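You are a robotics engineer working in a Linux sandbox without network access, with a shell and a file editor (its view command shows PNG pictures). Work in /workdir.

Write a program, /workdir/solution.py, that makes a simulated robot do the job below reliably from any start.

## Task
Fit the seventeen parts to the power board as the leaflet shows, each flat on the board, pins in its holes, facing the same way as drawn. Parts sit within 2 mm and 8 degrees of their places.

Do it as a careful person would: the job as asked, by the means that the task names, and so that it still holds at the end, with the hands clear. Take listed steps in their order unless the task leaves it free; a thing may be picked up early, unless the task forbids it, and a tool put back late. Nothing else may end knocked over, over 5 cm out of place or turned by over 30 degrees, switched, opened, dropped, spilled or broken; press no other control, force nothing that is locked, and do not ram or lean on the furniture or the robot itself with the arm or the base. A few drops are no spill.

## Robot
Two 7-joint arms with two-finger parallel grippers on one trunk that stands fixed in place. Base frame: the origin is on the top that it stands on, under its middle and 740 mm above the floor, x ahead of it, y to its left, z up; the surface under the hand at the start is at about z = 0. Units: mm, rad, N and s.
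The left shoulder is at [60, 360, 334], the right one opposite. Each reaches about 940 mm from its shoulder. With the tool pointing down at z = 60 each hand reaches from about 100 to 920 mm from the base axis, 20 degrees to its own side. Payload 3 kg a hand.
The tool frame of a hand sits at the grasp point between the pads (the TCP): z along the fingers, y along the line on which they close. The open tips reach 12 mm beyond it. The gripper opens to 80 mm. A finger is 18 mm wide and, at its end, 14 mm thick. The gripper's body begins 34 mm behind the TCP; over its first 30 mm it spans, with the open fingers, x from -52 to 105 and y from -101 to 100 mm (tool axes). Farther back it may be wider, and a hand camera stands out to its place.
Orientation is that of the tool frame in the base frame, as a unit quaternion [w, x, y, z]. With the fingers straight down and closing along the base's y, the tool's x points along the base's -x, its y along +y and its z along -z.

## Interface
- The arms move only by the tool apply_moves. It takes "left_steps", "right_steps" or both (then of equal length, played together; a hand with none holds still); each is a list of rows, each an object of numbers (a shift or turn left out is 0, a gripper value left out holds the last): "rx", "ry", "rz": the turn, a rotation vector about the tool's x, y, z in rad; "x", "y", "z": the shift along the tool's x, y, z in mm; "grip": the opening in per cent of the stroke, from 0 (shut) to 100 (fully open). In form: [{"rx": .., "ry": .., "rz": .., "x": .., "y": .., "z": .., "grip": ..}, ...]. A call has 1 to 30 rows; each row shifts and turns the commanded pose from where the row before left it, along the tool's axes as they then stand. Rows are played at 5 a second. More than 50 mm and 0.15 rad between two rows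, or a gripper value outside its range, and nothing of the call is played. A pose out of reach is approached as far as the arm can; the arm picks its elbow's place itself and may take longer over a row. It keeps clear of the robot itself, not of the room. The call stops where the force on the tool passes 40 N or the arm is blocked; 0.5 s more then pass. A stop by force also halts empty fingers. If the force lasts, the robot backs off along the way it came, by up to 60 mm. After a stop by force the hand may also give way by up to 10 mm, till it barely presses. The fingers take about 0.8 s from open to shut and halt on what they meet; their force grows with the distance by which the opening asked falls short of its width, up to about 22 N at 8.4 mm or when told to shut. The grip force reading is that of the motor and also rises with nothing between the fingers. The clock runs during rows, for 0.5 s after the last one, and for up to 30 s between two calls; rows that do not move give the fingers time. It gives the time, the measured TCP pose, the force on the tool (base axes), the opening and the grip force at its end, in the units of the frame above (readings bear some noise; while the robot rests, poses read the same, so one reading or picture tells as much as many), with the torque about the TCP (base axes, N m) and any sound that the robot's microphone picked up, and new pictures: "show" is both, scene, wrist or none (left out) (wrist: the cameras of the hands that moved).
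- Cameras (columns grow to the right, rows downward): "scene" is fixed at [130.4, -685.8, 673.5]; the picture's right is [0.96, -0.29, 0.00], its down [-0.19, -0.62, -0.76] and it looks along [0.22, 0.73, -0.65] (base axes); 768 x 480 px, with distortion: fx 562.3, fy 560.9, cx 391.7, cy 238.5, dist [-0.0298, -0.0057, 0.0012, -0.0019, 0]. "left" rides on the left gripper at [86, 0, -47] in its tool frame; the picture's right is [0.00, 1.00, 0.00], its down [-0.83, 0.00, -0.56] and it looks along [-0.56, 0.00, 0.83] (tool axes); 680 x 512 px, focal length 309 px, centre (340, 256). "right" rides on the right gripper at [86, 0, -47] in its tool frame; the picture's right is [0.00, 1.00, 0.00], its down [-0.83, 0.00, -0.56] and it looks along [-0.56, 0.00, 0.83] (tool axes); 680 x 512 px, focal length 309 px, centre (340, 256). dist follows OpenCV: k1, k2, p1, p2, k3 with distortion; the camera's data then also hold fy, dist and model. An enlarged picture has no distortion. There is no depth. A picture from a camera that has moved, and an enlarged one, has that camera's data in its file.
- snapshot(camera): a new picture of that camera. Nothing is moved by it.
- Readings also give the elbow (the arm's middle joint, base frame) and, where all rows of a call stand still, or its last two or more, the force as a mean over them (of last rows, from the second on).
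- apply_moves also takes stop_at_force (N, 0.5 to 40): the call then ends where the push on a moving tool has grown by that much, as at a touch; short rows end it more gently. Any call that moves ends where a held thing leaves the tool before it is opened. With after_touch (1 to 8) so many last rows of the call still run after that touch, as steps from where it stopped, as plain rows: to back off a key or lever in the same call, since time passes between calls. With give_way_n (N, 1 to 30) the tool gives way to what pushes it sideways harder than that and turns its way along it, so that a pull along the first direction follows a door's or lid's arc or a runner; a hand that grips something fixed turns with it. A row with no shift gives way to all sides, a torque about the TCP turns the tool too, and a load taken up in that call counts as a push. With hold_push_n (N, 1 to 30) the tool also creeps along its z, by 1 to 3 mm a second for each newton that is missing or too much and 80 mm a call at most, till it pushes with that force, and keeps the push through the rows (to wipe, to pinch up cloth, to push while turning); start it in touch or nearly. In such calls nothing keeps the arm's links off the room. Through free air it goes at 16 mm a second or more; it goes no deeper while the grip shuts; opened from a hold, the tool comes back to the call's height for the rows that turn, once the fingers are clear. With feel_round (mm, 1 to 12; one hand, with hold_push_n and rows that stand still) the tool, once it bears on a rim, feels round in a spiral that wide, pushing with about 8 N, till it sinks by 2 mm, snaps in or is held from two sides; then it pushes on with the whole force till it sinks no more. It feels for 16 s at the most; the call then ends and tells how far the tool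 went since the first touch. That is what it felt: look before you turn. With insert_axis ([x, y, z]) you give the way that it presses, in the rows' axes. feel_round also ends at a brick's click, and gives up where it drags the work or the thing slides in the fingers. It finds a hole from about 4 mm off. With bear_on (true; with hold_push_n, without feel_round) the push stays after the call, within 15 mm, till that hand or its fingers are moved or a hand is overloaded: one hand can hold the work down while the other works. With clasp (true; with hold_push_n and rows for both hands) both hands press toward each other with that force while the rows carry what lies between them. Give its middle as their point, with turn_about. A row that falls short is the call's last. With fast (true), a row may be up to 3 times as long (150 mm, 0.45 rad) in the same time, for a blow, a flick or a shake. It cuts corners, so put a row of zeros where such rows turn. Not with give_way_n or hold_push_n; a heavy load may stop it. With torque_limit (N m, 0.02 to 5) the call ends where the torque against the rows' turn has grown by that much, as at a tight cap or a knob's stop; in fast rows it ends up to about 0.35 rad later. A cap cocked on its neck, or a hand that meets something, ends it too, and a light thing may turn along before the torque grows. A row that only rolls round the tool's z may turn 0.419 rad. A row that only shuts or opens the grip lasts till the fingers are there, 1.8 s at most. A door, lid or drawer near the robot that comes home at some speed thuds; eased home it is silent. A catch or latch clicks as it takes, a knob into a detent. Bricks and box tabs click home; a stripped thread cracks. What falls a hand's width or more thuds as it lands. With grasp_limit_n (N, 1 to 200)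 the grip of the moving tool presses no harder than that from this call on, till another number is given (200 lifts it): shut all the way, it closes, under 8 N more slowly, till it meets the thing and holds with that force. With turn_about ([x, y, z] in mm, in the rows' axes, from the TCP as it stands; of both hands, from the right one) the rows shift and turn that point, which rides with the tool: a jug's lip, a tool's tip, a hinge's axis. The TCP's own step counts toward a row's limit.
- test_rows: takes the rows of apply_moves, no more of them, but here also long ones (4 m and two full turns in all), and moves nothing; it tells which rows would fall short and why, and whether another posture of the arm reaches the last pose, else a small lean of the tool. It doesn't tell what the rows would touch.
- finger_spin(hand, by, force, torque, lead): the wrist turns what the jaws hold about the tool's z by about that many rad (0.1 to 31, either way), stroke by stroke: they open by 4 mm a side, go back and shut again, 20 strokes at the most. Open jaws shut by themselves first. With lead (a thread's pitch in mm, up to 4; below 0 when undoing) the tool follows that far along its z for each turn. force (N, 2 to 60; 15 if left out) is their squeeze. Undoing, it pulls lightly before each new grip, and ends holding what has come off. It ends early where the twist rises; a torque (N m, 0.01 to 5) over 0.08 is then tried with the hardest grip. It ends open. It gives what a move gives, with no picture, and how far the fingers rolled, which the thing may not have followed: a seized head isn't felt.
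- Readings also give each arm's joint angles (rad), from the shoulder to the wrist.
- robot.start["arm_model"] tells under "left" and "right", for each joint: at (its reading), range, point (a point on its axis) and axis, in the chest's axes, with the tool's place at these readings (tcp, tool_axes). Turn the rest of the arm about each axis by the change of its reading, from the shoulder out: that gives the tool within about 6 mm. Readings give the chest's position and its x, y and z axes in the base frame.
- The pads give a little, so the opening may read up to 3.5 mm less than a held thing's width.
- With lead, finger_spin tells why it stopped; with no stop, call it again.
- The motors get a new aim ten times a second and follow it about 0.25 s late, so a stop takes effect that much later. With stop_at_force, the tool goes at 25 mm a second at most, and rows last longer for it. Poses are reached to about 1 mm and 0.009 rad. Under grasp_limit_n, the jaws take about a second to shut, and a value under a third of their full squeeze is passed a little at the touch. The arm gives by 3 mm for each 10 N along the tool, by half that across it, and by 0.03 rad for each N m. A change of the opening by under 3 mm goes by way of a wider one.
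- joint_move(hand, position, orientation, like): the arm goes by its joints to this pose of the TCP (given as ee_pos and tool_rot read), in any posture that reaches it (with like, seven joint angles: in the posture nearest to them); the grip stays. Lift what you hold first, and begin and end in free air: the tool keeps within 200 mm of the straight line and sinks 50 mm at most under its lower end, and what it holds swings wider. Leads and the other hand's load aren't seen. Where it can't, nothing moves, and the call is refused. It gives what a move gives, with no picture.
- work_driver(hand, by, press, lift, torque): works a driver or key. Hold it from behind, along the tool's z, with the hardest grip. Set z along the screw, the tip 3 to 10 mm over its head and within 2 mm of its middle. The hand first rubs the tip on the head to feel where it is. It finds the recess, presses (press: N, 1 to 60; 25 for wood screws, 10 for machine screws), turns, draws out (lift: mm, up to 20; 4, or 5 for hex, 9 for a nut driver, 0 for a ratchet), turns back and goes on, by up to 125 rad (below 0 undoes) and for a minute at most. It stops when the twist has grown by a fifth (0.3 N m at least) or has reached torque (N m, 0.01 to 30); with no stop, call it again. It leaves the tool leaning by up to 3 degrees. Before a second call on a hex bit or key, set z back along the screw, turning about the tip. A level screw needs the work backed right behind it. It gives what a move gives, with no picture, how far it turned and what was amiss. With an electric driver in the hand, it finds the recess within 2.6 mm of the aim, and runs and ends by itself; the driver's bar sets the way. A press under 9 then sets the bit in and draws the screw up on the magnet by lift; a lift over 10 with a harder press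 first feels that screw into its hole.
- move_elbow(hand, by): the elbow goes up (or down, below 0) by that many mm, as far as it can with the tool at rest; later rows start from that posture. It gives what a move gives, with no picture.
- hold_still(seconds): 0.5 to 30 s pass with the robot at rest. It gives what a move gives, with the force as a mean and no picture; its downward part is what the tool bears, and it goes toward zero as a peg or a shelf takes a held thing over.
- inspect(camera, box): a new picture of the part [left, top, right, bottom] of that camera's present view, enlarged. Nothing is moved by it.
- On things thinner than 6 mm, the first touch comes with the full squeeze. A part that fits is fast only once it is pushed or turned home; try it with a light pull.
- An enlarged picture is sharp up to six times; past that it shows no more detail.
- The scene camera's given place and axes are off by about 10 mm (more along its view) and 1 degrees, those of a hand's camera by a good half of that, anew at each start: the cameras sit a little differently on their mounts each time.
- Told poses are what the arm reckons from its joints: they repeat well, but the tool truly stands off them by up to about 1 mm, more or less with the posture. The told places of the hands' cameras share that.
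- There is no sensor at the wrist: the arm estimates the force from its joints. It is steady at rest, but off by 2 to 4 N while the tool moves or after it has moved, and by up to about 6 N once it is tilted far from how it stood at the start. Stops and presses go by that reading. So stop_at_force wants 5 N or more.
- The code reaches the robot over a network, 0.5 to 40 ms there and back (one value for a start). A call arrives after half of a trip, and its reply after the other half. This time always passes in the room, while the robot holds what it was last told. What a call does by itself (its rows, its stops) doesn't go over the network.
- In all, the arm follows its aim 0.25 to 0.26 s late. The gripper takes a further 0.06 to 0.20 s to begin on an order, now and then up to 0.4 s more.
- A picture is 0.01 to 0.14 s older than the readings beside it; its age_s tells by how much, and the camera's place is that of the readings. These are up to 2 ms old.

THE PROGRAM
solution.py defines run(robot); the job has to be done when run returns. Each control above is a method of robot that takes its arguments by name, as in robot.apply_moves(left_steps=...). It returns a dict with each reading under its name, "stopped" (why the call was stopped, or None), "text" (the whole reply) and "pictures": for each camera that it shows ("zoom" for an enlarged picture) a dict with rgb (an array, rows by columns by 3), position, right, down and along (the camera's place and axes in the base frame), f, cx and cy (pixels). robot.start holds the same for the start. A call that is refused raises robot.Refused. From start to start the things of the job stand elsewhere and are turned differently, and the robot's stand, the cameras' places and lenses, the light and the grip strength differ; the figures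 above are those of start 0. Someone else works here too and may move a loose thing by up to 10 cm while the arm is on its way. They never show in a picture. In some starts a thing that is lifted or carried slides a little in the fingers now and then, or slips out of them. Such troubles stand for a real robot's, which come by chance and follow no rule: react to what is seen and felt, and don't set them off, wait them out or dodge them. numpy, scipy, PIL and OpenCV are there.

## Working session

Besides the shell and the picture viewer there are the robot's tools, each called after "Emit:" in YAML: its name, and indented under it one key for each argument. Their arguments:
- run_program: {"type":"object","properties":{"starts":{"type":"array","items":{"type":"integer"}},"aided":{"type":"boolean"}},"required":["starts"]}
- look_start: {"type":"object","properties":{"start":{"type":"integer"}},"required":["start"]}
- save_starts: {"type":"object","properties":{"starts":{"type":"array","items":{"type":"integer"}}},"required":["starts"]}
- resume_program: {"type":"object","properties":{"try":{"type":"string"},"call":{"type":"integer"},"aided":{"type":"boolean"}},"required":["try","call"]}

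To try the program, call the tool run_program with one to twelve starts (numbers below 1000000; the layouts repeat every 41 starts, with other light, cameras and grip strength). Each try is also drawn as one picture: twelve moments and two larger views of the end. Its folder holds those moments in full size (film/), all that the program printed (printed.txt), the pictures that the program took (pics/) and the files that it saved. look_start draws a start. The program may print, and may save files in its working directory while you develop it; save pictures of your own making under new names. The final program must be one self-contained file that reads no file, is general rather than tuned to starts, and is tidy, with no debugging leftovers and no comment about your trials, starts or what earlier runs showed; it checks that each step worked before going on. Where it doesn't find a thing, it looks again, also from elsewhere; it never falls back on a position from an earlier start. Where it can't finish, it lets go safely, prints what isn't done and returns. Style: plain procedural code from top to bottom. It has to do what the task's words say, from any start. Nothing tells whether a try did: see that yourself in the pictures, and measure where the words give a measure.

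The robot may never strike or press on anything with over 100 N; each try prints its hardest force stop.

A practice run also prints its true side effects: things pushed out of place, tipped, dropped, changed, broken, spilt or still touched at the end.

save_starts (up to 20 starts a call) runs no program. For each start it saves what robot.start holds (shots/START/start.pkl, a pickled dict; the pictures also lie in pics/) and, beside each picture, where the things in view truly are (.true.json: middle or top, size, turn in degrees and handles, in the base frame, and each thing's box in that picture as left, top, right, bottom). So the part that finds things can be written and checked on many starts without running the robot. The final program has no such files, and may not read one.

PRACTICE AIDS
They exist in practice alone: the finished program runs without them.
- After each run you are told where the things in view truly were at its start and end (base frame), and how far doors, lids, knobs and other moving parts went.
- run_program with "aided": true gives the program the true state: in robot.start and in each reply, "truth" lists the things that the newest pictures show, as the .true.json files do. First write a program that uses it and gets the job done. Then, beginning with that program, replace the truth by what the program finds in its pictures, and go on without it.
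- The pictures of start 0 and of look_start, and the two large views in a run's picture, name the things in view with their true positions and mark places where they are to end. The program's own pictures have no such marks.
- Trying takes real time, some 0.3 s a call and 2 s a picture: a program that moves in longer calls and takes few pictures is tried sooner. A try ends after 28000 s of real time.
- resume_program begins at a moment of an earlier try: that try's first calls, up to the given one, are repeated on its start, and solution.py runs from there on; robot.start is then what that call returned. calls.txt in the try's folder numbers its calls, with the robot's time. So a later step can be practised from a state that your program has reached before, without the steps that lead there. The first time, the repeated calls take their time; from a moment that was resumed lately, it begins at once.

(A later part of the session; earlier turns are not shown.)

```bash
cd /workdir; wc -l src/*; cat src/60_plan.py
```

```text
    59 src/00_head.py
    98 src/10_geom.py
   351 src/20_arm.py
   170 src/30_models.py
   371 src/40_vision.py
   235 src/50_look.py
   153 src/55_find.py
   354 src/60_plan.py
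   297 src/70_handle.py
    77 src/80_run.py
  2165 total
# ---------------------------------------------------------------- planning a move of a part

def faces(axis, xs, ys, zs):
    """A pair of faces for the fingers, across that axis of a box: their pose (y closes) and their half sizes."""
    pose, half, _ = box(xs, ys, zs)
    turn = [spin(2, np.pi / 2), np.eye(4), spin(0, np.pi / 2)][axis]
    return pose @ turn, np.abs(half @ turn[:3, :3])


def outer_faces(kind, axis):
    width, depth, height = SIZES[kind]
    depth = 5 if kind in ROUND_KINDS and axis == 0 else depth
    return faces(axis, (-width / 2, width / 2), (-depth / 2, depth / 2), (-PIN_LENGTH * (axis == 2), height))


GRIPS = {kind: [outer_faces(kind, axis) for axis in ((0,) if kind in ROUND_KINDS else (0, 1))] for kind in PINS}
GRIPS["choke"] = [faces(0, (-11.5, 11.5), (-6, 6), (10, 19)), faces(1, (-9, 9), (-6.5, 6.5), (8, 24))]
GRIPS["transformer"] = [faces(0, (-17.3, 17.3), (-6, 6), (7, 31)), faces(1, (-10, 10), (-12.7, 12.7), (10, 27))]
GRIPS["heat sink"][1:] = [faces(1, (8 * side, 17.5 * side), (-6.9, 6.9), (0, 37.8)) for side in (1, -1)]
FACE_POINTS = grid(np.linspace(-0.85, 0.85, 7), [0], np.linspace(-0.85, 0.85, 7))
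PAD_CORNERS = grid((-PAD_HALF_WIDTH, PAD_HALF_WIDTH), [0], [PAD_TIP])
STEADY_KINDS = ("buzzer", "choke", "transformer")
MOVE_COST = 7.0
HOVER = 36.0
SET_DOWN_TILTS = (-34 * DEGREE, 48 * DEGREE)


def moves_left(up):
    """How many moves a part may still need if its own z axis points up by that much: standing, lying or on its head."""
    return 1 if up > 0.75 else 2 if up > -0.75 else 3


def board_targets(hand, place):
    """The seats at a place on the board: two for a part that looks the same after a half turn."""
    board = SimpleNamespace(kind="board", pose=cell.boards[hand].pose, holes=holes_for(open_places()))
    return [SimpleNamespace(plate=board, seat=seat_of(hand, place) @ turn, cost=0.0)
            for turn in spin(2, [0.0] if place[0] in POLAR_KINDS else [0, np.pi])]


def way_out(pose):
    """The most upward direction in which the fingers slide off what is between them."""
    return unit(np.eye(3)[2] - pose[2, 1] * pose[:3, 1])


def raised(pose, height):
    return frame(way_out(pose) * height) @ pose


def crowding(poses, opening, width, boxes):
    """A cost for how near the hand comes to the boxes in each pose; infinite where it would touch."""
    riders = hand_boxes(opening, width)
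    fingers, body = box_gaps(poses, riders[:6], boxes, 4.0), box_gaps(poses, riders[6:], boxes, 9.0)
    costs = 0.06 * ((4 - fingers) ** 2).sum(1) + 0.025 * ((9 - body) ** 2).sum(1)
    return np.where((fingers.min(1) > 0.3) & (body.min(1) > 1.5), costs, np.inf)


def tries_at(part):
    return sum(length(pose[:3, 3] - middle_of(part)) < 30 for pose in cell.tried)


def setback_costs(poses):
    """A cost for tool poses like those that have already been tried for the present place."""
    costs = np.zeros(len(poses))
    for distance, angle in (apart(poses, tried) for tried in cell.tried):
        costs += 3 * np.exp(-(angle / 0.4) ** 2 - (distance / 30) ** 2)
    return costs


def onward_costs(kind, stands, place, boxes):
    """What it costs to take a part that stands in each of these poses from above, in a grasp that suits its place."""
    taking, placing = [], []
    for turn, hand in itertools.product(range(4), HANDS):
        grasp = frame((0, 0, SIZES[kind][2] + 3), (0, 0, turn * np.pi / 2)) @ FINGERS_DOWN
        width = SIZES[kind][1 - turn % 2]
        goals = np.array([*stands, *([target.seat for target in board_targets(hand, place)] if place else [])]) @ grasp
        costs = crowding(goals, width + 5, width, boxes) + 0.5 * postures(hand, goals, boxes, PARKED)[1]
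        taking.append(costs[:len(stands)])
        placing.append([costs[len(stands):].min(initial=10)])
    return np.min(np.add(taking, placing), 0) - np.min(placing)


def foam_targets(part, place, boxes):
    """The free seats in which the part's pins fit holes of the foam, each with the cost of going on from there."""
    pins, targets = cell.models[part.kind].tips * (1, 1, 0), []
    for pad in cell.fixtures[1:3]:
        for one, two in itertools.permutations(pad.holes, 2):
            if abs(length(two - one) - length(pins[1] - pins[0])) < 1.1:
                yaw = np.arctan2(*(two - one)[1::-1]) - np.arctan2(*(pins[1] - pins[0])[1::-1])
                pose = frame((one + two) / 2, (0, 0, yaw)) @ frame(-(pins[0] + pins[1]) / 2)
                misfit = length(apply(pose, pins)[:, None] - pad.holes).min(1).max()
                free = box_gaps((pad.pose @ pose @ frame((0, 0, 6)))[None], BOUNDS[part.kind], boxes).min() > 4
                if misfit < 0.55 and free:
                    targets.append(SimpleNamespace(plate=pad, seat=pad.pose @ pose, cost=MOVE_COST + 10 * misfit ** 2))
    onward = onward_costs(part.kind, [target.seat for target in targets], place, boxes) if targets else []
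    for target, cost in zip(targets, onward):
        target.cost += max(cost - 0.8, 0) + MOVE_COST * part.laid * (moves_left(part.pose[2, 2]) == 1)
    return [target for target in targets if target.cost < np.inf]


def pad_under(part):
    """The pad on which a part was found and has not been moved since."""
    tips = apply(part.pose, cell.models[part.kind].tips)
    return next((pad for pad in cell.fixtures[1:3] if not part.laid and is_over(pad, tips, 2).any()), None)


def is_stuck(part):
    """Whether the part was found with its pins sunk in the foam, which may hold them fast."""
    tips, pad = apply(part.pose, cell.models[part.kind].tips), pad_under(part)
    sunk = (tips[:, 2] < FOAM_TOP - 1.5) & (tips[:, 2] > 6)
    return pad and part.pose[2, 2] > 0.75 and np.any(sunk & is_over(pad, tips, 2))


def pried(part, pose, width):
    """The tool canted, as far as there is room, over a fingertip that holds the pad down, and the part's lift."""
    pad, best = pad_under(part), (pose, 0.0)
    lever, boxes = width / 2 + 14, obstacles(part, pad)
    angles = np.linspace(0.1, min(np.arcsin(12.5 / lever), 31 * DEGREE), 10)
    for side in (1, -1):
        edge = pose @ frame((0, side * lever, PAD_TIP))
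        pressed = frame((0, 0, np.clip(FOAM_TOP - 1.5 - edge[2, 3], -6, 0))) @ edge
        goals = pressed @ spin(0, side * angles) @ inverse(edge) @ pose
        count = (box_gaps(goals, hand_boxes(width)[6:], boxes).min(1) > 0).sum()
        if count and is_over(pad, edge[:3, 3], -2):
            lift = lever * np.sin(angles[count - 1]) - 3 * (not is_over(pad, edge[:3, 3], -14))
            best = max(best, (goals[count - 1], lift), key=lambda choice: choice[1])
    return best


def ways_to_hold(part, cants):
    """The ways to turn the tool to a pair of the part's faces; some are skewed, as the fingers square it up."""
    kind, level = part.kind, levelled(part.kind, part.pose)
    grips = [(*grip, 0.0) for grip in GRIPS[kind]] + [(*outer_faces(kind, 2), 3.0)]
    squared = [part.pose] + [level] * bool(apart(level, part.pose)[1] > 0.1)
    if kind in ROUND_KINDS:
        rolls = spin(2, np.arctan2(-part.pose[2, 0], part.pose[2, 1]) + np.radians(np.arange(0, 180, 20)))
        grips[:1] = [(roll @ grips[0][0], *grips[0][1:]) for roll in rolls]
    if kind not in ROUND_KINDS or abs(level[2, 2]) < 0.5:
        # In a gap beside the board or a pad, the fingers only have room along its edge.
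        edge = level[:2, np.abs(level[2, :3]).argmin()]
        skews = [(np.arctan2(*plate.pose[1::-1, 0]) - np.arctan2(*edge[::-1]) + np.pi / 4) % (np.pi / 2) - np.pi / 4
                 for plate in cell.fixtures[:3] if gap_to(middle_of(part), [plate]) < 25]
        skews += [-0.5, -0.25, 0.25, 0.5] + [np.mean(skews or 0)] * (len(skews) > 1)
        squared += list(nudged(kind, level, np.outer(skews, np.eye(6)[5])))
    turns = (spin(2, [0, np.pi])[:, None] @ spin(1, np.radians(np.arange(0, 360, 3.75)))).reshape(-1, 4, 4)
    body = apply(part.pose, np.vstack([cell.models[kind].body, cell.models[kind].tips]))
    ways = []
    for (face, half, cost), held, cant in itertools.product(grips, squared, cants):
        held = nudged(kind, held, np.r_[0, 0, 0, cant * unit(np.cross((held @ face)[:3, 1], (0, 0, 1)))])
        skew, picks = apart(held, part.pose)[1], held @ face @ turns
        across = (body - picks[0, :3, 3]) @ picks[0, :3, 1]
        slope = abs(picks[0, 2, 1])
        fine = skew < 0.01 and slope < 0.3 and abs(level[2, 2]) < 0.5
        usable = (picks[:, 2, 2] < -0.42) & (slope < 0.6) & (np.arange(len(turns)) % (1 if fine else 3) == 0)
        ways += [SimpleNamespace(held=held, grasp=face @ turn, width=2 * half[1], span=2 * np.abs(across).max(),
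                                 patch=(FACE_POINTS * half) @ turn[:3, :3], area=4 * half[0] * half[2], holds=None,
                                 cost=cost + (25 if half[1] > 10 else 7) * skew + 2 * slope + 1.5 * (1 + pick[2, 2]))
                 for turn, pick in zip(turns[usable], picks[usable])]
    return ways


def holds_of(part, way, boxes):
    """The grasps, slid over the faces, that hold well and stay clear: poses, costs and offsets from the middle."""
    if way.holds is None:
        pick = way.held @ way.grasp
        shifts, out = grid(np.arange(-12, 12.1, 2), [0], np.arange(-28, 7, 2)), way_out(pick)
        tips = apply(pick, PAD_CORNERS)[:, 2].min() - abs(pick[2, 1]) * (way.span / 2 + 17) + shifts @ pick[2, :3]
        rises = np.maximum(ground_at(middle_of(part))[0] + 1.5 - tips, 0) / out[2]
        shifts = (shifts + np.outer(rises, out @ pick[:3, :3]))[rises < 2]
        patch, grasps = way.patch - shifts[:, None], way.grasp @ frame(shifts)
        along = np.minimum(PAD_TIP - patch[..., 2], patch[..., 2] - PAD_BACK)
        touch = np.clip(np.minimum(PAD_HALF_WIDTH - np.abs(patch[..., 0]), along) / 2.5, 0, 1) + 1e-6
        area = touch.mean(1) * way.area
        levers = apply(way.grasp, touch @ way.patch / touch.sum(1)[:, None]) - MIDDLES[part.kind]
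        costs = np.where(area > min(14, 0.2 * way.area), 30 / area + 0.03 * length(levers), np.inf)
        # A pin that a finger bears on may pierce its pad and stick there.
        pins = apply(inverse(grasps), cell.models[part.kind].tips)
        beside = np.maximum(np.abs(pins[..., 0]) - PAD_HALF_WIDTH, pins[..., 2] - PAD_TIP).min(1)
        costs += np.clip(1.6 - beside, 0, 1) * 7 * (abs(way.grasp[2, 1]) > 0.5)
        if is_stuck(part):
            low = frame((0, 0, FOAM_TOP + PAD_TIP + 2 - pick[2, 3])) @ pick
            costs += 0.7 * np.abs(tips[rises < 2] - FOAM_TOP) + 1.2 * max(11 - pried(part, low, way.width)[1], 0)
            costs += 0.4 * min(np.ptp(cell.models[part.kind].tips @ way.grasp[:3, 1]), 8)
        for height in (40, 0, 18):
            usable = np.isfinite(costs)
            own = crowding(frame(out * height) @ way.held @ grasps[usable], way.span + 4.5, way.width, boxes)
            costs[usable] += np.where(np.isfinite(own) & (height > 0), 0, own)
        way.holds = [values[np.isfinite(costs)] for values in (grasps, costs, levers)]
    return way.holds


def leaned(kind, grasps, leans):
    """The tool poses, in a seat's axes, that put the pins in while the part still leans about the closing line."""
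    tips = frame((0, 0, -PIN_LENGTH))
    turns = tips @ frame(turn=grasps[..., :3, 1] * np.asarray(leans)[..., None]) @ inverse(tips)
    turns[..., 2, 3] -= apply(turns, cell.models[kind].body)[..., 2].min(-1)
    return turns @ grasps


def leans_for(kind, grasp):
    """The leans with which a part that is held so may go into holes, so that the tool tilts less, and their costs."""
    tilt = np.arctan2(grasp[2, 0], -grasp[2, 2])
    leans = -np.sign(tilt) * np.radians(np.arange(0, 16, 3) if abs(tilt) > 24 * DEGREE else [0])
    gapes = np.abs(np.sin(leans)) * (grasp[1::-1, 1] ** 2 @ SIZES[kind][:2]) / 2
    costs = 2.5 * np.abs(tilt + leans) + 3 * abs(grasp[2, 1]) + 0.8 * gapes + 0.6 * gapes ** 2
    usable = (gapes < 1.55) & (np.abs(tilt + leans - 8 * DEGREE) < 55 * DEGREE) & (abs(grasp[2, 1]) < 0.3)
    return leans[usable], costs[usable]


def end_in_holes(hand, part, way, boxes, targets):
    """The best plan that ends with the part's pins in the holes of one of the targets."""
    (grasps, costs, levers), (leans, lean_costs) = holds_of(part, way, boxes), leans_for(part.kind, way.grasp)
    if not len(grasps) or not targets:
        return None
    local = leaned(part.kind, way.grasp, leans) @ inverse(way.grasp) @ grasps[:, None]
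    goals = np.array([target.seat for target in targets])[:, None, None] @ local
    joints, efforts = postures(hand, goals[:, costs.argmin(), len(leans) // 2], boxes, way.joints)
    efforts = 0.5 * efforts + setback_costs(goals[:, costs.argmin(), 0]) + [target.cost for target in targets]
    efforts += apart(goals[:, 0, 0], way.held)[0] / 400
    costs = (2 * costs + 0.12 * length(levers[:, :2]))[:, None] + lean_costs
    costs = efforts[:, None, None] + costs + 0.2 * np.maximum(4 - apply(local, PAD_CORNERS)[..., 2].min(-1), 0)
    best = SimpleNamespace(way=way, cost=np.inf)
    for batch in np.split(np.argsort(costs, None)[:np.isfinite(costs).sum()], [20, 100, 300, 700, 1500])[:-1]:
        at = np.unravel_index(batch, costs.shape)
        if len(batch) and costs[at][0] + 0.8 < best.cost:
            totals = costs[at] + crowding(goals[at], way.width + 4, way.width, boxes)
            target, grasp, lean = np.array(at)[:, totals.argmin()]
            if totals.min() < best.cost:
                best = SimpleNamespace(way=way, cost=totals.min(), grasp=grasps[grasp], target=targets[target],
                                       lean=leans[lean], release=goals[target, grasp, lean], joints=joints[target])
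    return best if best.cost < np.inf else None


def rests_for(part, grasp):
    """The ways to lay a part that is held so on the foam: which side is up, how the tool tilts, and the cost."""
    kind, rests = part.kind, []
    tilt = np.arctan2(*-grasp[np.abs(grasp[:3, 1]).argmin() if abs(grasp[2, 1]) > 0.5 else 2, [0, 2]])
    for tilt in (np.arange(4) * np.pi / 2 - tilt + np.pi) % (2 * np.pi) - np.pi:
        ahead, across, down = (grasp @ spin(1, -tilt))[:3, :3].T
        base, breadth, height = np.abs([ahead, across, down]) ** 2 @ SIZES[kind]
        standing = down[2] < -0.5
        lean = abs(tilt - np.clip(tilt, *SET_DOWN_TILTS)) / (0.25 if standing else np.arctan2(base, height))
        cost = MOVE_COST * moves_left(-down[2]) + 6 * lean ** 2 + (3 if standing else 0.3 * height / min(base, breadth))
        cost += MOVE_COST * part.laid * (moves_left(-down[2]) >= moves_left(part.pose[2, 2]))
        if lean < 0.7 and (kind in STEADY_KINDS or not standing):
            rests.append(SimpleNamespace(up=-down, tilt=np.clip(tilt, *SET_DOWN_TILTS), cost=cost))
    return rests


def release_poses(kind, grasps, tilt):
    """The tool poses that lay a part down at the origin, and how far it then still has to sink."""
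    poses = np.tile(FINGERS_DOWN @ spin(1, tilt), (len(grasps), 1, 1))
    parts = poses @ inverse(grasps)
    bottoms = apply(parts, np.vstack([cell.models[kind].body, cell.models[kind].tips]))[..., 2].min(1)
    lowest = np.minimum(bottoms, apply(poses[0], PAD_CORNERS)[:, 2].min() - 1.0)
    poses[:, :3, 3] = -np.c_[apply(parts, MIDDLES[kind])[:, :2], lowest]
    return poses, bottoms - lowest


def end_on_foam(hand, part, way, boxes, rest):
    """The best plan that ends with the part resting so on the foam; its spot is chosen later."""
    grasps, costs, _ = holds_of(part, way, boxes)
    if not len(grasps):
        return None
    releases, sinks = release_poses(part.kind, grasps, rest.tilt)
    costs = costs + np.where(sinks < (15 if cell.load[hand] else 4), 0.25 * sinks + 0.08 * sinks ** 2, np.inf)
    plan = SimpleNamespace(way=way, cost=rest.cost + costs.min(), grasp=grasps[costs.argmin()], target=None, rest=rest,
                           release=releases[costs.argmin()])
    return plan if plan.cost < np.inf else None


def find_spot(hand, part, plan, boxes):
    """Puts the plan's release on the foam where the part can well be picked up again; tells whether there is room."""
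    lying, width = plan.release @ inverse(plan.grasp), plan.way.width
    onward = lying[:3, 2 if abs(lying[2, 2]) < 0.5 else 1]
    again = frame((0, 0, 17), (0, 0, np.arctan2(onward[1], onward[0]))) @ FINGERS_DOWN
    again, flatter = again @ spin(1, np.radians((45, 57)) * (lying[2, 2] < 0.5))
    choices = grid(range(-60, 61, 20), range(-60, 61, 20), [0], [0], [0], np.radians(range(0, 360, 30)))
    spots = np.concatenate([pad.pose @ frame(choices[:, :3], choices[:, 3:]) for pad in cell.fixtures[1:3]])
    room = point_gaps(spots[:, :3, 3] + (0, 0, 8), [own for own in boxes if own[0][2, 3] > 15]).min(1)
    room -= length(SIZES[part.kind]) / 2
    shift, turn = apart(spots @ plan.release, plan.way.held @ plan.grasp)
    costs = shift / 300 + 0.3 * turn + np.maximum(45 - room, 0) / 12 + setback_costs(spots @ plan.release)
    costs += np.maximum(400 - length(spots[:, :2, 3] - (60, 360 * SIDE[hand])), 0) / 100
    for batch in np.split(np.argsort(costs + 100 * (room < 12))[:(room >= 12).sum()], [150, 400]):
        totals = costs[batch] + sum(crowding(spots[batch] @ pose, plan.way.span + 12, width, boxes)
                                    for pose in (plan.release, again))
        totals += 0.5 * np.minimum(crowding(spots[batch] @ flatter, width + 6, width, boxes), 4)
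        chosen = np.argsort(totals)[:min(np.isfinite(totals).sum(), 40)]
        if len(chosen):
            joints, efforts = postures(hand, spots[batch[chosen]] @ plan.release, boxes, plan.way.joints)
            efforts += np.min([postures(taker, spots[batch[chosen]] @ again, boxes, PARKED)[1] for taker in HANDS], 0)
            best = np.argmin(totals[chosen] + efforts)
            if np.isfinite(efforts[best]):
                plan.release, plan.joints = spots[batch[chosen[best]]] @ plan.release, joints[best]
                return True
    return False


def in_reach(hand, plan, boxes):
    """Whether the arm can come down from above to the plan's end, and to its grasp if that is still to be taken."""
    stops = [(plan.release, plan.joints)] + [(plan.way.held @ plan.grasp, plan.way.joints)] * (not cell.load[hand])
    return all(postures(hand, np.array([pose, raised(pose, HOVER)]), boxes, joints)[1].max() < 32
               for pose, joints in stops)


def best_plan(hand, part, place, ways, boxes):
    """The best of the ways with its end: at the place if there is one and that works, else on the foam."""
    ends, plans = [], []
    on_foam = functools.cache(lambda: foam_targets(part, place, boxes))
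    for way in ways:
        least = way.cost + leans_for(part.kind, way.grasp)[1].min(initial=np.inf)
        # A buzzer's turn shows only by its pins, and the camera sees those only from low down.
        if least < np.inf and (part.kind != "buzzer" or way.grasp[2, 0] < -0.33):
            ends += [(least, way, "board")] * bool(place) + [(least + MOVE_COST, way, "holes")]
        ends += [(way.cost + rest.cost, way, rest) for rest in rests_for(part, way.grasp)]
    for least, way, end in sorted(ends, key=lambda end: end[0]) + [(np.inf, None, None)]:
        while plans and plans[0].cost < least + 2.0:
            best = plans.pop(0)
            if (best.target or find_spot(hand, part, best, boxes)) and in_reach(hand, best, boxes):
                return best
        if end in ("board", "holes"):
            plan = end_in_holes(hand, part, way, boxes, board_targets(hand, place) if end == "board" else on_foam())
        else:
            plan = end and end_on_foam(hand, part, way, boxes, end)
        if plan:
            plan.cost += way.cost
            plans = sorted(plans + [plan], key=lambda plan: plan.cost)
    return None


def plan_move(hand, part, place):
    """The best next move of a loose part with that hand; the hand is canted sideways only if nothing else works."""
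    boxes = obstacles(part)
    for cants in ([0.0], [-0.14, 0.14], [-0.28, 0.28]):
        ways = ways_to_hold(part, cants)
        picks = np.array([frame((0, 0, 8)) @ way.held @ way.grasp for way in ways])
        joints, efforts = postures(hand, picks, boxes)
        for way, own, cost in zip(ways, joints, 0.5 * efforts + setback_costs(picks)):
            way.joints, way.cost = own, way.cost + cost
        plan = best_plan(hand, part, place, [way for way in ways if way.cost < np.inf], boxes)
        if plan:
            return plan
    return None


def plan_end(hand, place):
    """The best end for the move of the part that the hand holds, as it really sits in the fingers."""
    part = cell.load[hand]
    grasp, width = inverse(part.in_hand), width_of(hand) + 0.5
    way = SimpleNamespace(held=part.pose, grasp=grasp, width=width, span=width, cost=0.0, joints=joints_of(hand),
                          holds=(grasp[None], np.zeros(1), np.zeros((1, 3))))
    return best_plan(hand, part, place, [way], [(pose, half, margin - 0.6) for pose, half, margin in obstacles(part)])
```

```bash
cd /workdir; cat src/00_head.py src/10_geom.py src/20_arm.py
```

```text
"""Fits the seventeen parts to the power board in the leaflet's order.

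The hand cameras find the board, the foam pads, the leaflet and the parts by matching small solid models to the
pictures. A part that does not stand on its pins is first stood up on a foam pad. It is then lined up over its holes
by sight, pressed home and checked. Lengths are in mm, angles in rad, and a pose is a 4 x 4 matrix in the base frame.
"""
import functools
import itertools
from types import SimpleNamespace

import cv2
import numpy as np
from scipy.optimize import least_squares
from scipy.sparse.csgraph import dijkstra
from scipy.spatial import ConvexHull
from scipy.spatial.transform import Rotation

DEGREE = np.pi / 180
HANDS = ("left", "right")
SIDE = {"left": 1, "right": -1}

# The leaflet's steps: the kind of part and its place on the board. A fitted part's axes are those of the board.
STEPS = [
    [("buzzer", 58, 0), ("white socket", 95, -29), ("red socket", 95, -58)],
    [("terminal block", -92, -52), ("terminal block", -16, -52), ("terminal block", -54, -52)],
    [("relay", -92, -3), ("relay", -54, -3), ("relay", -16, -3)],
    [("choke", 22, -3), ("film capacitor", 22, -48), ("film capacitor", 54, -48)],
    [("transformer", 22, 46), ("can capacitor", 97, 9), ("can capacitor", 75, 49)],
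    [("heat sink", -88, 48), ("heat sink", -34, 48)],
]
PLACES = [place for step in STEPS for place in step]
# The places for which each of the two foam pads has holes.
KITS = [
    [("heat sink", -47.1, 52.4), ("heat sink", 4.9, 52.4), ("transformer", 54.8, 50.4), ("relay", -51.2, 0.4),
     ("relay", -9.2, 0.4), ("relay", 32.8, 0.4), *[("terminal block", x, -51.6) for x in (-49.3, -4.3, 40.7)]],
    [("can capacitor", -48.4, 50.4), ("can capacitor", 1.6, 50.4), ("choke", 49.6, 50.4), ("buzzer", 39.6, 0.4),
     ("film capacitor", -50.4, 0.4), ("film capacitor", -10.4, 0.4), ("white socket", -40.3, -51.6),
     ("red socket", 14.7, -51.6)],
]
PINS = {
    "buzzer": [(-5, 0), (5, 0)],
    "white socket": [(-8, 0), (8, 0)],
    "red socket": [(-4, 0), (4, 0)],
    "terminal block": [(-7.5, 0), (7.5, 0)],
    "relay": [(0, -11), (-3.75, 11), (3.75, 11)],
    "choke": [(-7.5, -5), (7.5, -5), (-7.5, 5), (7.5, 5)],
    "film capacitor": [(0, -11), (0, 11)],
    "transformer": [(-12, -9), (12, -9), (-6, 9), (6, 9)],
    "can capacitor": [(0, -5), (0, 5)],
    "heat sink": [(-12.5, 0), (12.5, 0)],
}
PIN_LENGTH = 4.5
BOARD_TOP = 24.0
FOAM_TOP = 18.0

# What the program knows at present: filled in by run().
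cell = SimpleNamespace()


# ---------------------------------------------------------------- geometry

def frame(place=(0, 0, 0), turn=(0, 0, 0)):
    """Poses from places and rotation vectors."""
    place, turn = np.broadcast_arrays(np.asarray(place, float), np.asarray(turn, float))
    poses = np.zeros(place.shape[:-1] + (4, 4))
    poses[..., :3, :3] = Rotation.from_rotvec(turn.reshape(-1, 3).copy()).as_matrix().reshape(place.shape + (3,))
    poses[..., :3, 3] = place
    poses[..., 3, 3] = 1
    return poses


def spin(axis, angles):
    """Turns about the x (0), y (1) or z (2) axis."""
    return frame(turn=np.multiply.outer(angles, np.eye(3)[axis]))


def inverse(poses):
    return np.linalg.inv(poses)


def apply(poses, points):
    """The points, given in the axes of each pose, in the outer axes."""
    points = np.asarray(points)
    if points.ndim == 1:
        return poses[..., :3, :3] @ points + poses[..., :3, 3]
    return points @ poses[..., :3, :3].swapaxes(-1, -2) + poses[..., None, :3, 3]


def length(vectors):
    return np.linalg.norm(vectors, axis=-1)


def unit(vectors):
    return vectors / np.maximum(length(vectors), 1e-9)[..., None]


def turn_of(pose):
    return Rotation.from_matrix(pose[..., :3, :3]).as_rotvec()


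def apart(first, second):
    """The distance and the angle between poses."""
    trace = (first[..., :3, :3] * second[..., :3, :3]).sum((-1, -2))
    return length(first[..., :3, 3] - second[..., :3, 3]), np.arccos(np.clip((trace - 1) / 2, -1, 1))


def grid(*values):
    """Every combination of the given values, one in a row."""
    return np.array(list(itertools.product(*values)), float)


def box(xs, ys, zs, pose=np.eye(4), margin=0.0):
    """A box that spans the given ranges in the axes of the pose and is rounded outward by the margin."""
    spans = np.array([xs, ys, zs], float)
    return pose @ frame(spans.mean(1)), np.abs(spans[:, 1] - spans[:, 0]) / 2, margin


def stacked(boxes):
    return [np.array(column) for column in zip(*boxes)]


def point_gaps(points, boxes):
    """The distance from each point to each box."""
    poses, halves, margins = stacked(boxes)
    into = inverse(poses)
    beyond = [np.maximum(np.abs(points @ into[:, axis, :3].T + into[:, axis, 3]) - halves[:, axis], 0)
              for axis in range(3)]
    return np.sqrt(sum(np.square(beyond))) - margins


def box_gaps(poses, riders, boxes, far=30.0):
    """For each pose, the least gap between the boxes that ride with it and each of the fixed boxes."""
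    own, own_halves, own_margins = stacked(riders)
    fixed, halves, margins = stacked(boxes)
    moved = poses[:, None] @ own
    rough = point_gaps(moved[..., :3, 3].reshape(-1, 3), boxes).reshape(len(poses), len(riders), len(boxes))
    at, rider, other = np.nonzero(rough - (length(own_halves) + own_margins)[:, None] < far)
    relative = inverse(fixed)[other] @ moved[at, rider]
    spans = halves[other] + np.einsum("nij,nj->ni", np.abs(relative[:, :3, :3]), own_halves[rider])
    near = (np.abs(relative[:, :3, 3]) - spans).max(1) - margins[other] - own_margins[rider] < far
    at, rider, other, relative = at[near], rider[near], other[near], relative[near]
    turned = relative[:, :3, :3].swapaxes(1, 2)
    plain = np.broadcast_to(np.eye(3), turned.shape)
    crossed = unit(np.cross(plain[:, :, None], turned[:, None]).reshape(-1, 9, 3) + 1e-7)
    nearest = centres = relative[:, :3, 3]
    for _ in range(3):
        facing = np.clip(nearest, -halves[other], halves[other])
        inside = np.clip(np.einsum("nij,nj->ni", turned, facing - centres), -own_halves[rider], own_halves[rider])
        nearest = centres + np.einsum("nji,nj->ni", turned, inside)
    axes = np.concatenate([plain, turned, crossed, unit(nearest - facing + 1e-7)[:, None]], 1)
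    spans = np.abs(axes) @ halves[other, :, None] + np.abs(axes @ relative[:, :3, :3]) @ own_halves[rider, :, None]
    parted = (np.abs(axes @ relative[:, :3, 3:]) - spans).max((1, 2), initial=-np.inf)
    gaps = np.full((len(poses), len(boxes)), far)
    np.minimum.at(gaps, (at, other), parted - margins[other] - own_margins[rider])
    return gaps


# ---------------------------------------------------------------- the arms

# For each joint, its place in the axes of the link before it and the axis that it turns about.
CHAIN = [((0, 0, 0), 2), ((0, 0, 0), 1), ((0, 0, 316), 2), ((82.5, 0, 0), 1), ((-82.5, 0, 384), 2), ((0, 0, 0), 1),
         ((-88, 0, 207.1), 2)]
JOINT_LOW = np.array([-2.862, -1.728, -2.862, 0.105, -2.862, -0.576, -3.648])
JOINT_HIGH = np.array([2.862, 1.728, 2.862, 3.037, 2.862, 3.124, 2.077])
PARKED = np.array([-0.7, -0.6, 0.0, 2.1, 0.0, 1.64, -0.7])
SWIVELS = np.radians(np.arange(-180, 180, 3))
# Balls round the right arm, whose mirror image the left one is: the link, the place in its axes and the radius.
ARM_BALLS = np.array([(2, 0, 0, -45, 68), (3, 0, 55, 0, 62), (3, 0, -55, 0, 62), (3, -60, 0, 60, 75),
                      (4, 0, 0, -260, 62), (4, 0, 0, -190, 65), (4, 0, 60, -120, 50), (4, 0, 85, -55, 45),
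                      (4, 0, 75, 0, 58), (4, 0, 0, 0, 58), (5, -88, 0, -25, 56), (5, -88, 0, 35, 50)], float)
FINGERS_DOWN = np.diag([-1.0, 1.0, -1.0, 1.0])
CAMERA_MOUNT = frame((86, 0, -48), Rotation.from_euler("xyz", (-34.2, 0, 90), degrees=True).as_rotvec())
FULL_OPENING = 80.0
PAD_HALF_WIDTH, PAD_BACK, PAD_TIP = 9.0, -7.0, 12.0


def joint_senses(hand):
    return np.array([-SIDE[hand] if axis == 2 else 1 for _, axis in CHAIN])


def links(hand, joints):
    """The poses of the seven links; the last one is the tool's."""
    angles = np.asarray(joints, float) * joint_senses(hand)
    pose, poses = frame((60, 360 * SIDE[hand], 334)), []
    for index, (place, axis) in enumerate(CHAIN):
        one, two = (axis + 1) % 3, (axis + 2) % 3
        step = np.zeros(angles.shape[:-1] + (4, 4))
        step[..., one, one] = step[..., two, two] = np.cos(angles[..., index])
        step[..., two, one] = np.sin(angles[..., index])
        step[..., one, two] = -step[..., two, one]
        step[..., axis, axis] = step[..., 3, 3] = 1
        step[..., :3, 3] = place
        pose = pose @ step
        poses.append(pose)
    return np.stack(poses, -3)


def joint_room(joints):
    return np.minimum(joints - JOINT_LOW, JOINT_HIGH - joints)


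def in_range(joints):
    middle = (JOINT_LOW + JOINT_HIGH) / 2
    return (joints - middle + np.pi) % (2 * np.pi) - np.pi + middle


def solve_near(hand, goals, joints):
    """Joint angles for the tool poses, near the given ones, and which of them are good."""
    for _ in range(7):
        poses = links(hand, joints)
        tip = poses[:, 6]
        axes = np.stack([poses[:, i, :3, axis] for i, (_, axis) in enumerate(CHAIN)], 1) * joint_senses(hand)[:, None]
        rates = np.concatenate([np.cross(axes, tip[:, None, :3, 3] - poses[:, :, :3, 3]) / 300, axes], 2)
        error = np.hstack([(goals - tip)[:, :3, 3] / 300, turn_of(goals[:, :3, :3] @ tip[:, :3, :3].swapaxes(1, 2))])
        change = (rates @ np.linalg.solve(rates.swapaxes(1, 2) @ rates + 0.002 * np.eye(6), error[..., None]))[..., 0]
        joints = joints + change / np.maximum(np.abs(change).max(1, keepdims=True) / 0.5, 1)
    return joints, (length(error) < 0.01) & (joint_room(joints).min(1) > 0.05)


def solve_all(hand, goals):
    """For each tool pose, the joint angles with the wrist in steps round the tool's axis; NaN where none exist."""
    x, y, z = apply(inverse(goals), (60, 360 * SIDE[hand], 334)).T[..., None]
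    roll = SWIVELS - np.arctan2(y, x)
    # The shoulder's place from the wrist: in the axes of the link after the wrist, then in those of the forearm.
    x, y, z = np.hypot(x, y) * np.cos(SWIVELS) - 88, np.hypot(x, y) * np.sin(SWIVELS), z + 207.1
    upper, fore = complex(316, 82.5), complex(384, 82.5)
    with np.errstate(invalid="ignore"):
        bend = np.arccos((x ** 2 + y ** 2 + z ** 2 - abs(upper) ** 2 - abs(fore) ** 2) / abs(2 * upper * fore))
        bend += np.angle(upper * fore)
        back = -upper * np.exp(-1j * bend) - fore.conjugate()
        twist = np.arcsin(-y / back.imag)
    twist = np.stack([twist, np.pi - twist])
    pitch = np.arctan2(back.imag * np.cos(twist), back.real) - np.arctan2(x, z)
    joints = in_range(np.stack(np.broadcast_arrays(0, 0, 0, bend, twist, pitch, roll), -1) * joint_senses(hand))
    branch, goal, swivel = np.nonzero(joint_room(joints).min(-1) > 0)
    turns = goals[goal, :3, :3] @ links(hand, joints[branch, goal, swivel])[:, 6, :3, :3].swapaxes(1, 2)
    found = np.full((len(goals), 2, 2, len(SWIVELS), 7), np.nan)
    for index, sign in enumerate((1, -1)):
        shoulder = np.c_[np.arctan2(sign * turns[:, 1, 2], sign * turns[:, 0, 2]),
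                         sign * np.arccos(np.clip(turns[:, 2, 2], -1, 1)),
                         np.arctan2(sign * turns[:, 2, 1], -sign * turns[:, 2, 0])] * joint_senses(hand)[:3]
        found[goal, index, branch, swivel] = np.c_[shoulder, joints[branch, goal, swivel, 3:]]
    return found.reshape(len(goals), -1, 7)


def finger_boxes(opening, width=None):
    """Boxes round both fingers in the tool's axes, over their way from the opening to the width."""
    outer, inner = opening / 2, (opening if width is None else width) / 2
    boxes = []
    for side in spin(2, [0, np.pi]):
        slant = side @ frame((0, outer + 12.8, -14.7), (36 * DEGREE, 0, 0))
        boxes += [box((-PAD_HALF_WIDTH, PAD_HALF_WIDTH), (inner, outer + 14.3), (PAD_BACK, PAD_TIP), side),
                  box((-10, 10), (-6, 6), (-12, 8), slant, 0.5),
                  box((-11, 11), (outer + 10.5, outer + 25.5), (-35, -22), side, 1.0)]
    return boxes


def hand_boxes(opening, width=None):
    """Boxes round the fingers, the gripper's body and the camera in the tool's axes."""
    stalk = frame((91.5, 0, -66.5), (0, -34 * DEGREE, 0))
    return finger_boxes(opening, width) + [
        box((-18, 18), (-103, 103), (-62, -35.5), margin=4.0), box((-30, 30), (-103, 103), (-105, -55), margin=5.0),
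        box((-52, -30), (-16, 16), (-82, -44.5), margin=2.5), box((-75, 12), (-12.5, 12.5), (-12, 12), stalk, 2.5),
        box((-25, 25), (-75, 75), (-140, -120), margin=25.0)]


def arm_gaps(hand, joints, boxes):
    """For each set of joint angles, the least gap between the arm's links and each of the boxes."""
    poses = links(hand, joints)[:, ARM_BALLS[:, 0].astype(int)]
    centres = (poses[..., :3, :3] @ (ARM_BALLS[:, 1:4] * (1, -SIDE[hand], 1))[..., None])[..., 0] + poses[..., :3, 3]
    return (point_gaps(centres, boxes) - ARM_BALLS[:, 4:]).min(1)


def furniture():
    """Boxes round the table, the wall behind it, the stand, the arms' feet and the room that the arms leave them."""
    boxes = [box((-400, 1200), (-1500, 1500), (-100, 0)), box((cell.wall, 1200), (-1500, 1500), (0, 2000)),
             box((-30, 30), (-30, 30), (0, 28), margin=22.0), box((-110, 73), (-27, 27), (90, 108), margin=3.0),
             box((-15, 15), (-15, 15), (0, 1500), margin=12.0)]
    for hand in HANDS:
        foot = frame((60, 360 * SIDE[hand], 0))
        boxes += [box((-80, 0), (-4, 4), (0, 40), foot, 74.0), box((-150, -20), (-95, 95), (0, 25), foot),
                  box((0, 0), (0, 0), (0, 334), foot, 66.0), box((0, 0), (0, 0), (0, 334), foot, 100.0),
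                  box((0, 0), (0, 0), (300, 350), foot, 133.0)]
    return boxes


def all_but(*exempt):
    return [thing for thing in cell.fixtures + cell.parts if not any(thing is other for other in exempt)]


def obstacles(*exempt):
    """Boxes round all that is known to be there, but for the given things."""
    return furniture() + cell.unknown + [(thing.pose @ pose, half, margin + thing.doubt)
                                         for thing in all_but(*exempt) for pose, half, margin in BOUNDS[thing.kind]]


def postures(hand, goals, boxes, before=None):
    """For each tool pose, the best joint angles that keep the arm clear, and their cost; infinite where none do."""
    before = joints_of(hand) if before is None else before
    found = solve_all(hand, goals)
    unchecked = np.isfinite(found[..., 0])
    joints, costs = found[unchecked], np.full(unchecked.shape, np.inf)
    strain = np.where(joint_room(joints) > 0.07, 25 * np.maximum(0.35 - joint_room(joints), 0) ** 2, np.inf).sum(1)
    # The arm is sure to find its way only while the shoulder and the wrist are not turned over.
    overturn = np.minimum(np.maximum(np.abs(joints[:, :5:2]) - 1.5, 0) * (3, 10, 50), 13).sum(1)
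    costs[unchecked] = (strain + overturn + 0.5 * np.abs(joints - before).max(1) + 0.6 * np.abs(joints[:, 4])
                        + 8 * np.maximum(1.15 - joints[:, 3], 0))
    for ranked in np.argsort(costs, 1).T:
        best = np.where(unchecked, np.inf, costs).min(1)
        open_goals = np.nonzero(costs[np.arange(len(goals)), ranked] < best)[0]
        if not len(open_goals):
            break
        at = open_goals, ranked[open_goals]
        gaps = arm_gaps(hand, found[at], boxes).min(1)
        costs[at] += np.where((gaps > 15) & (found[at][:, 3] > 0.65), 0.1 * np.maximum(32 - gaps, 0), np.inf)
        unchecked[at] = False
    joints, costs = found[np.arange(len(goals)), costs.argmin(1)], costs.min(1)
    for distance, angle in (apart(goals, pose) for pose in cell.barred[hand]):
        costs += 12 * np.exp(-(distance / 60) ** 2 - (angle / 0.6) ** 2)
    other_foot = length(apply(goals, (0, 0, -60))[:, :2] - (60, -360 * SIDE[hand]))
    return joints, costs + np.maximum(270 - other_foot, 0) / 8


# ---------------------------------------------------------------- moving

def tool(hand):
    """The tool's pose as it was last read."""
    w, x, y, z = cell.reading[hand + "_tool_rot"]
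    return frame(cell.reading[hand + "_ee_pos"], Rotation.from_quat((x, y, z, w)).as_rotvec())


def joints_of(hand):
    return np.array(cell.reading[hand + "_joint angles"], float)


def width_of(hand):
    return cell.reading[hand + "_grip_width"]


def settle(hand, goal):
    """Notes what the arm is now aiming at, and tells whether it got to the goal."""
    distance, angle = apart(tool(hand), goal)
    arrived = not cell.reading["stopped"] and distance < 4 and angle < 0.04
    cell.aim[hand] = goal if arrived else tool(hand)
    return arrived


def rows_between(start, goal, step):
    turn, shift = turn_of(inverse(start) @ goal), goal[:3, 3] - start[:3, 3]
    count = int(min(np.ceil(max(length(shift) / step, length(turn) / 0.12, 1)), 30))
    rows = []
    for index in range(count):
        axes = (start @ frame(turn=turn * index / count))[:3, :3]
        rows.append(dict(zip(("x", "y", "z", "rx", "ry", "rz"), (np.r_[shift @ axes, turn] / count).tolist())))
    return rows


def slide(hand, goal, step=35.0, **options):
    """Moves the tool in a straight line, and tells whether it got there."""
    cell.reading = cell.robot.apply_moves(**{hand + "_steps": rows_between(cell.aim[hand], goal, step)}, **options)
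    return settle(hand, goal)


def set_grip(hand, opening):
    row = {"grip": float(np.clip(100 * opening / FULL_OPENING, 0, 100))}
    cell.reading = cell.robot.apply_moves(**{hand + "_steps": [row]})
    settle(hand, cell.aim[hand])


def clearances(hand, joints):
    """For each posture, the gaps to each obstacle: first from the hand and what it holds, then from the arm."""
    load = cell.load[hand]
    boxes, riders = obstacles(load), hand_boxes(width_of(hand))
    if load is not None:
        riders += [(load.in_hand @ pose, half, 4.0) for pose, half, _ in BOUNDS[load.kind]]
    return np.c_[box_gaps(links(hand, joints)[:, 6], riders, boxes), arm_gaps(hand, joints, boxes) + 3]


def is_clear(hand, start, end, slack=0.0):
    """Whether the straight way between two postures keeps off everything, or draws away from it at its ends."""
    swing = np.abs(end - start).max()
    share = np.linspace(0, 1, int(swing / 0.06) + 6)[:, None]
    gaps = clearances(hand, start + share * (end - start))
    ramps = np.minimum(gaps[0] + 15 * swing * share, gaps[-1] + 15 * swing * (1 - share)) - 2
    return np.all(gaps > np.minimum(ramps, np.clip(ramps.min(1, keepdims=True), 8, 16)) - slack)


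def low_way(hand, end):
    """Postures a short way apart, in which the tool keeps near the straight line and no higher than it needs to."""
    start = joints_of(hand)
    first, last = links(hand, [start, end])[:, 6, :3, 3]
    share = np.linspace(0, 1, int(max(length(last - first) / 75, np.abs(end - start).max() / 0.6)) + 2)[:, None]
    joints, line = start + share * (end - start), first + share * (last - first)
    least = min(clearances(hand, [start, end]).min(), 18) - 2
    for rise, bulge in itertools.product((0, 25, 50, 90, 150), (0, 0.5, 1)):
        goals = links(hand, joints)[:, 6]
        goals[:, :3, 3] = line + (goals[:, :3, 3] - line) * (bulge, bulge, 0) + (0, 0, rise)
        way, good = solve_near(hand, goals, joints)
        way = [start, *way, end] if rise else list(way)
        legs = itertools.pairwise(way)
        if good.all() and clearances(hand, way).min() > least and all(is_clear(hand, *leg) for leg in legs):
            return way[1:]
    return None


def shortest_way(hand, nodes):
    """The quickest clear way from the first of the postures to the second, by way of any others."""
    times, clear = np.abs(nodes[:, None] - nodes).max(2) + 0.5, set()
    for _ in range(400):
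        totals, previous = dijkstra(times, indices=1, return_predecessors=True)
        if totals[0] == np.inf:
            break
        route = [0]
        while route[-1] != 1:
            leg = route[-1], previous[route[-1]]
            if leg not in clear and not is_clear(hand, *nodes[list(leg)]):
                times[leg] = times[leg[::-1]] = 0
                break
            clear.add(leg)
            route.append(leg[1])
        else:
            return list(nodes[route[1:]])
    return None


def explore(hand, ends):
    """Postures that lead from one end to the other, found by growing a tree of short clear legs from each."""
    trees, least = [[[end]] for end in ends], min(clearances(hand, ends).min(), 16) - 3
    low, high = np.min([*ends, PARKED], 0) - 0.7, np.max([*ends, PARKED], 0) + 0.7
    for _ in range(3000):
        own, other = sorted(trees, key=len)
        aim = np.clip(cell.random.uniform(low, high), JOINT_LOW + 0.07, JOINT_HIGH - 0.07)
        route = min(own, key=lambda route: length(route[-1] - aim))
        step = route[-1] + cell.random.uniform(0.1, 0.4) * unit((aim - route[-1]) * cell.random.random(7) ** 2)
        if clearances(hand, [step]).min() > least and is_clear(hand, route[-1], step):
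            own.append(route + [step])
            meeting = min(other, key=lambda route: length(route[-1] - step))
            if is_clear(hand, step, meeting[-1]):
                return own[-1][1:] + meeting[1:]
    return []


def find_way(hand, end):
    """Postures to pass, so that the hand and what it holds get to the end without touching anything."""
    ends = np.array([joints_of(hand), end])
    poses = links(hand, ends)[:, 6]
    outward = unit((poses[:, :3, 3] - (60, 360 * SIDE[hand], 0)) * (1, 1, 0))
    lifts = [frame(outward * out + (0, 0, up)) @ poses for out, up in ((0, 70), (0, 200), (60, 50), (160, 200))]
    lifted, good = solve_near(hand, np.concatenate(lifts), np.tile(ends, (len(lifts), 1)))
    headings = [*np.clip(ends[:, 0] + 0.6 * ends[:, 2], -1.2, 0.9), 0.0]
    high = [(heading, -0.45, 0, 2.15, 0, 1.45, roll) for heading in headings for roll in ends[:, 6]]
    stops = np.array([*lifted[good], *high])
    stops = stops[(clearances(hand, stops).min(1) > 14) & (stops[:, 3] > 1)]
    return shortest_way(hand, np.r_[ends, stops]) or shortest_way(hand, np.array([*ends, *explore(hand, ends)]))


def swing_to(hand, end):
    """Goes straight to a posture by the joints, in stages where the tool would stray far from a straight line."""
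    share = np.linspace(0, 1, 9)[:, None]
    joints = joints_of(hand) + share * (end - joints_of(hand))
    poses = links(hand, joints)[:, 6]
    path = poses[:, :3, 3]
    strays = length(path - path[0] - share * (path[-1] - path[0])).max() > 160
    if not strays and path[:, 2].min() > min(path[0, 2], path[-1, 2]) - 35:
        x, y, z, w = Rotation.from_matrix(poses[-1, :3, :3]).as_quat().tolist()
        try:
            cell.reading = cell.robot.joint_move(hand=hand, position=path[-1].tolist(), orientation=[w, x, y, z],
                                                 like=end.tolist())
            return settle(hand, poses[-1])
        except cell.robot.Refused:
            if np.abs(end - joints[0]).max() < 0.7:
                return slide(hand, poses[-1], 20)
    return swing_to(hand, joints[4]) and is_clear(hand, joints_of(hand), end, 6) and swing_to(hand, end)


def travel(hand, end):
    """Takes the arm to a posture through free air, low and slowly if it holds a part; tells whether it got there."""
    for _ in range(2):
        way = cell.load[hand] and low_way(hand, end) or find_way(hand, end)
        if way and all(is_clear(hand, joints_of(hand), posture, 6) and swing_to(hand, posture) for posture in way):
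            return True
        if way and cell.reading["stopped"]:
            return False
    cell.barred[hand].append(links(hand, end)[6])
    return False


def park(hand):
    return apart(tool(hand), links(hand, PARKED)[6])[0] < 10 or travel(hand, PARKED)


def go(hand, end):
    """Takes the other arm out of the way and this one to a posture, where it is let come to rest."""
    arrived = park(HANDS[1 - HANDS.index(hand)]) and travel(hand, end)
    if arrived:
        cell.reading = cell.robot.hold_still(seconds=0.5)
    return arrived


def draw_back(hand):
    """Lifts the hand over all that stands on the table and brings it in toward its shoulder."""
    goal = cell.aim[hand].copy()
    goal[2, 3] = max(goal[2, 3], 430)
    slide(hand, goal)
    outward = np.r_[goal[:2, 3] - (60, 360 * SIDE[hand]), 0]
    slide(hand, frame(unit(outward) * 400 - outward) @ goal)
```

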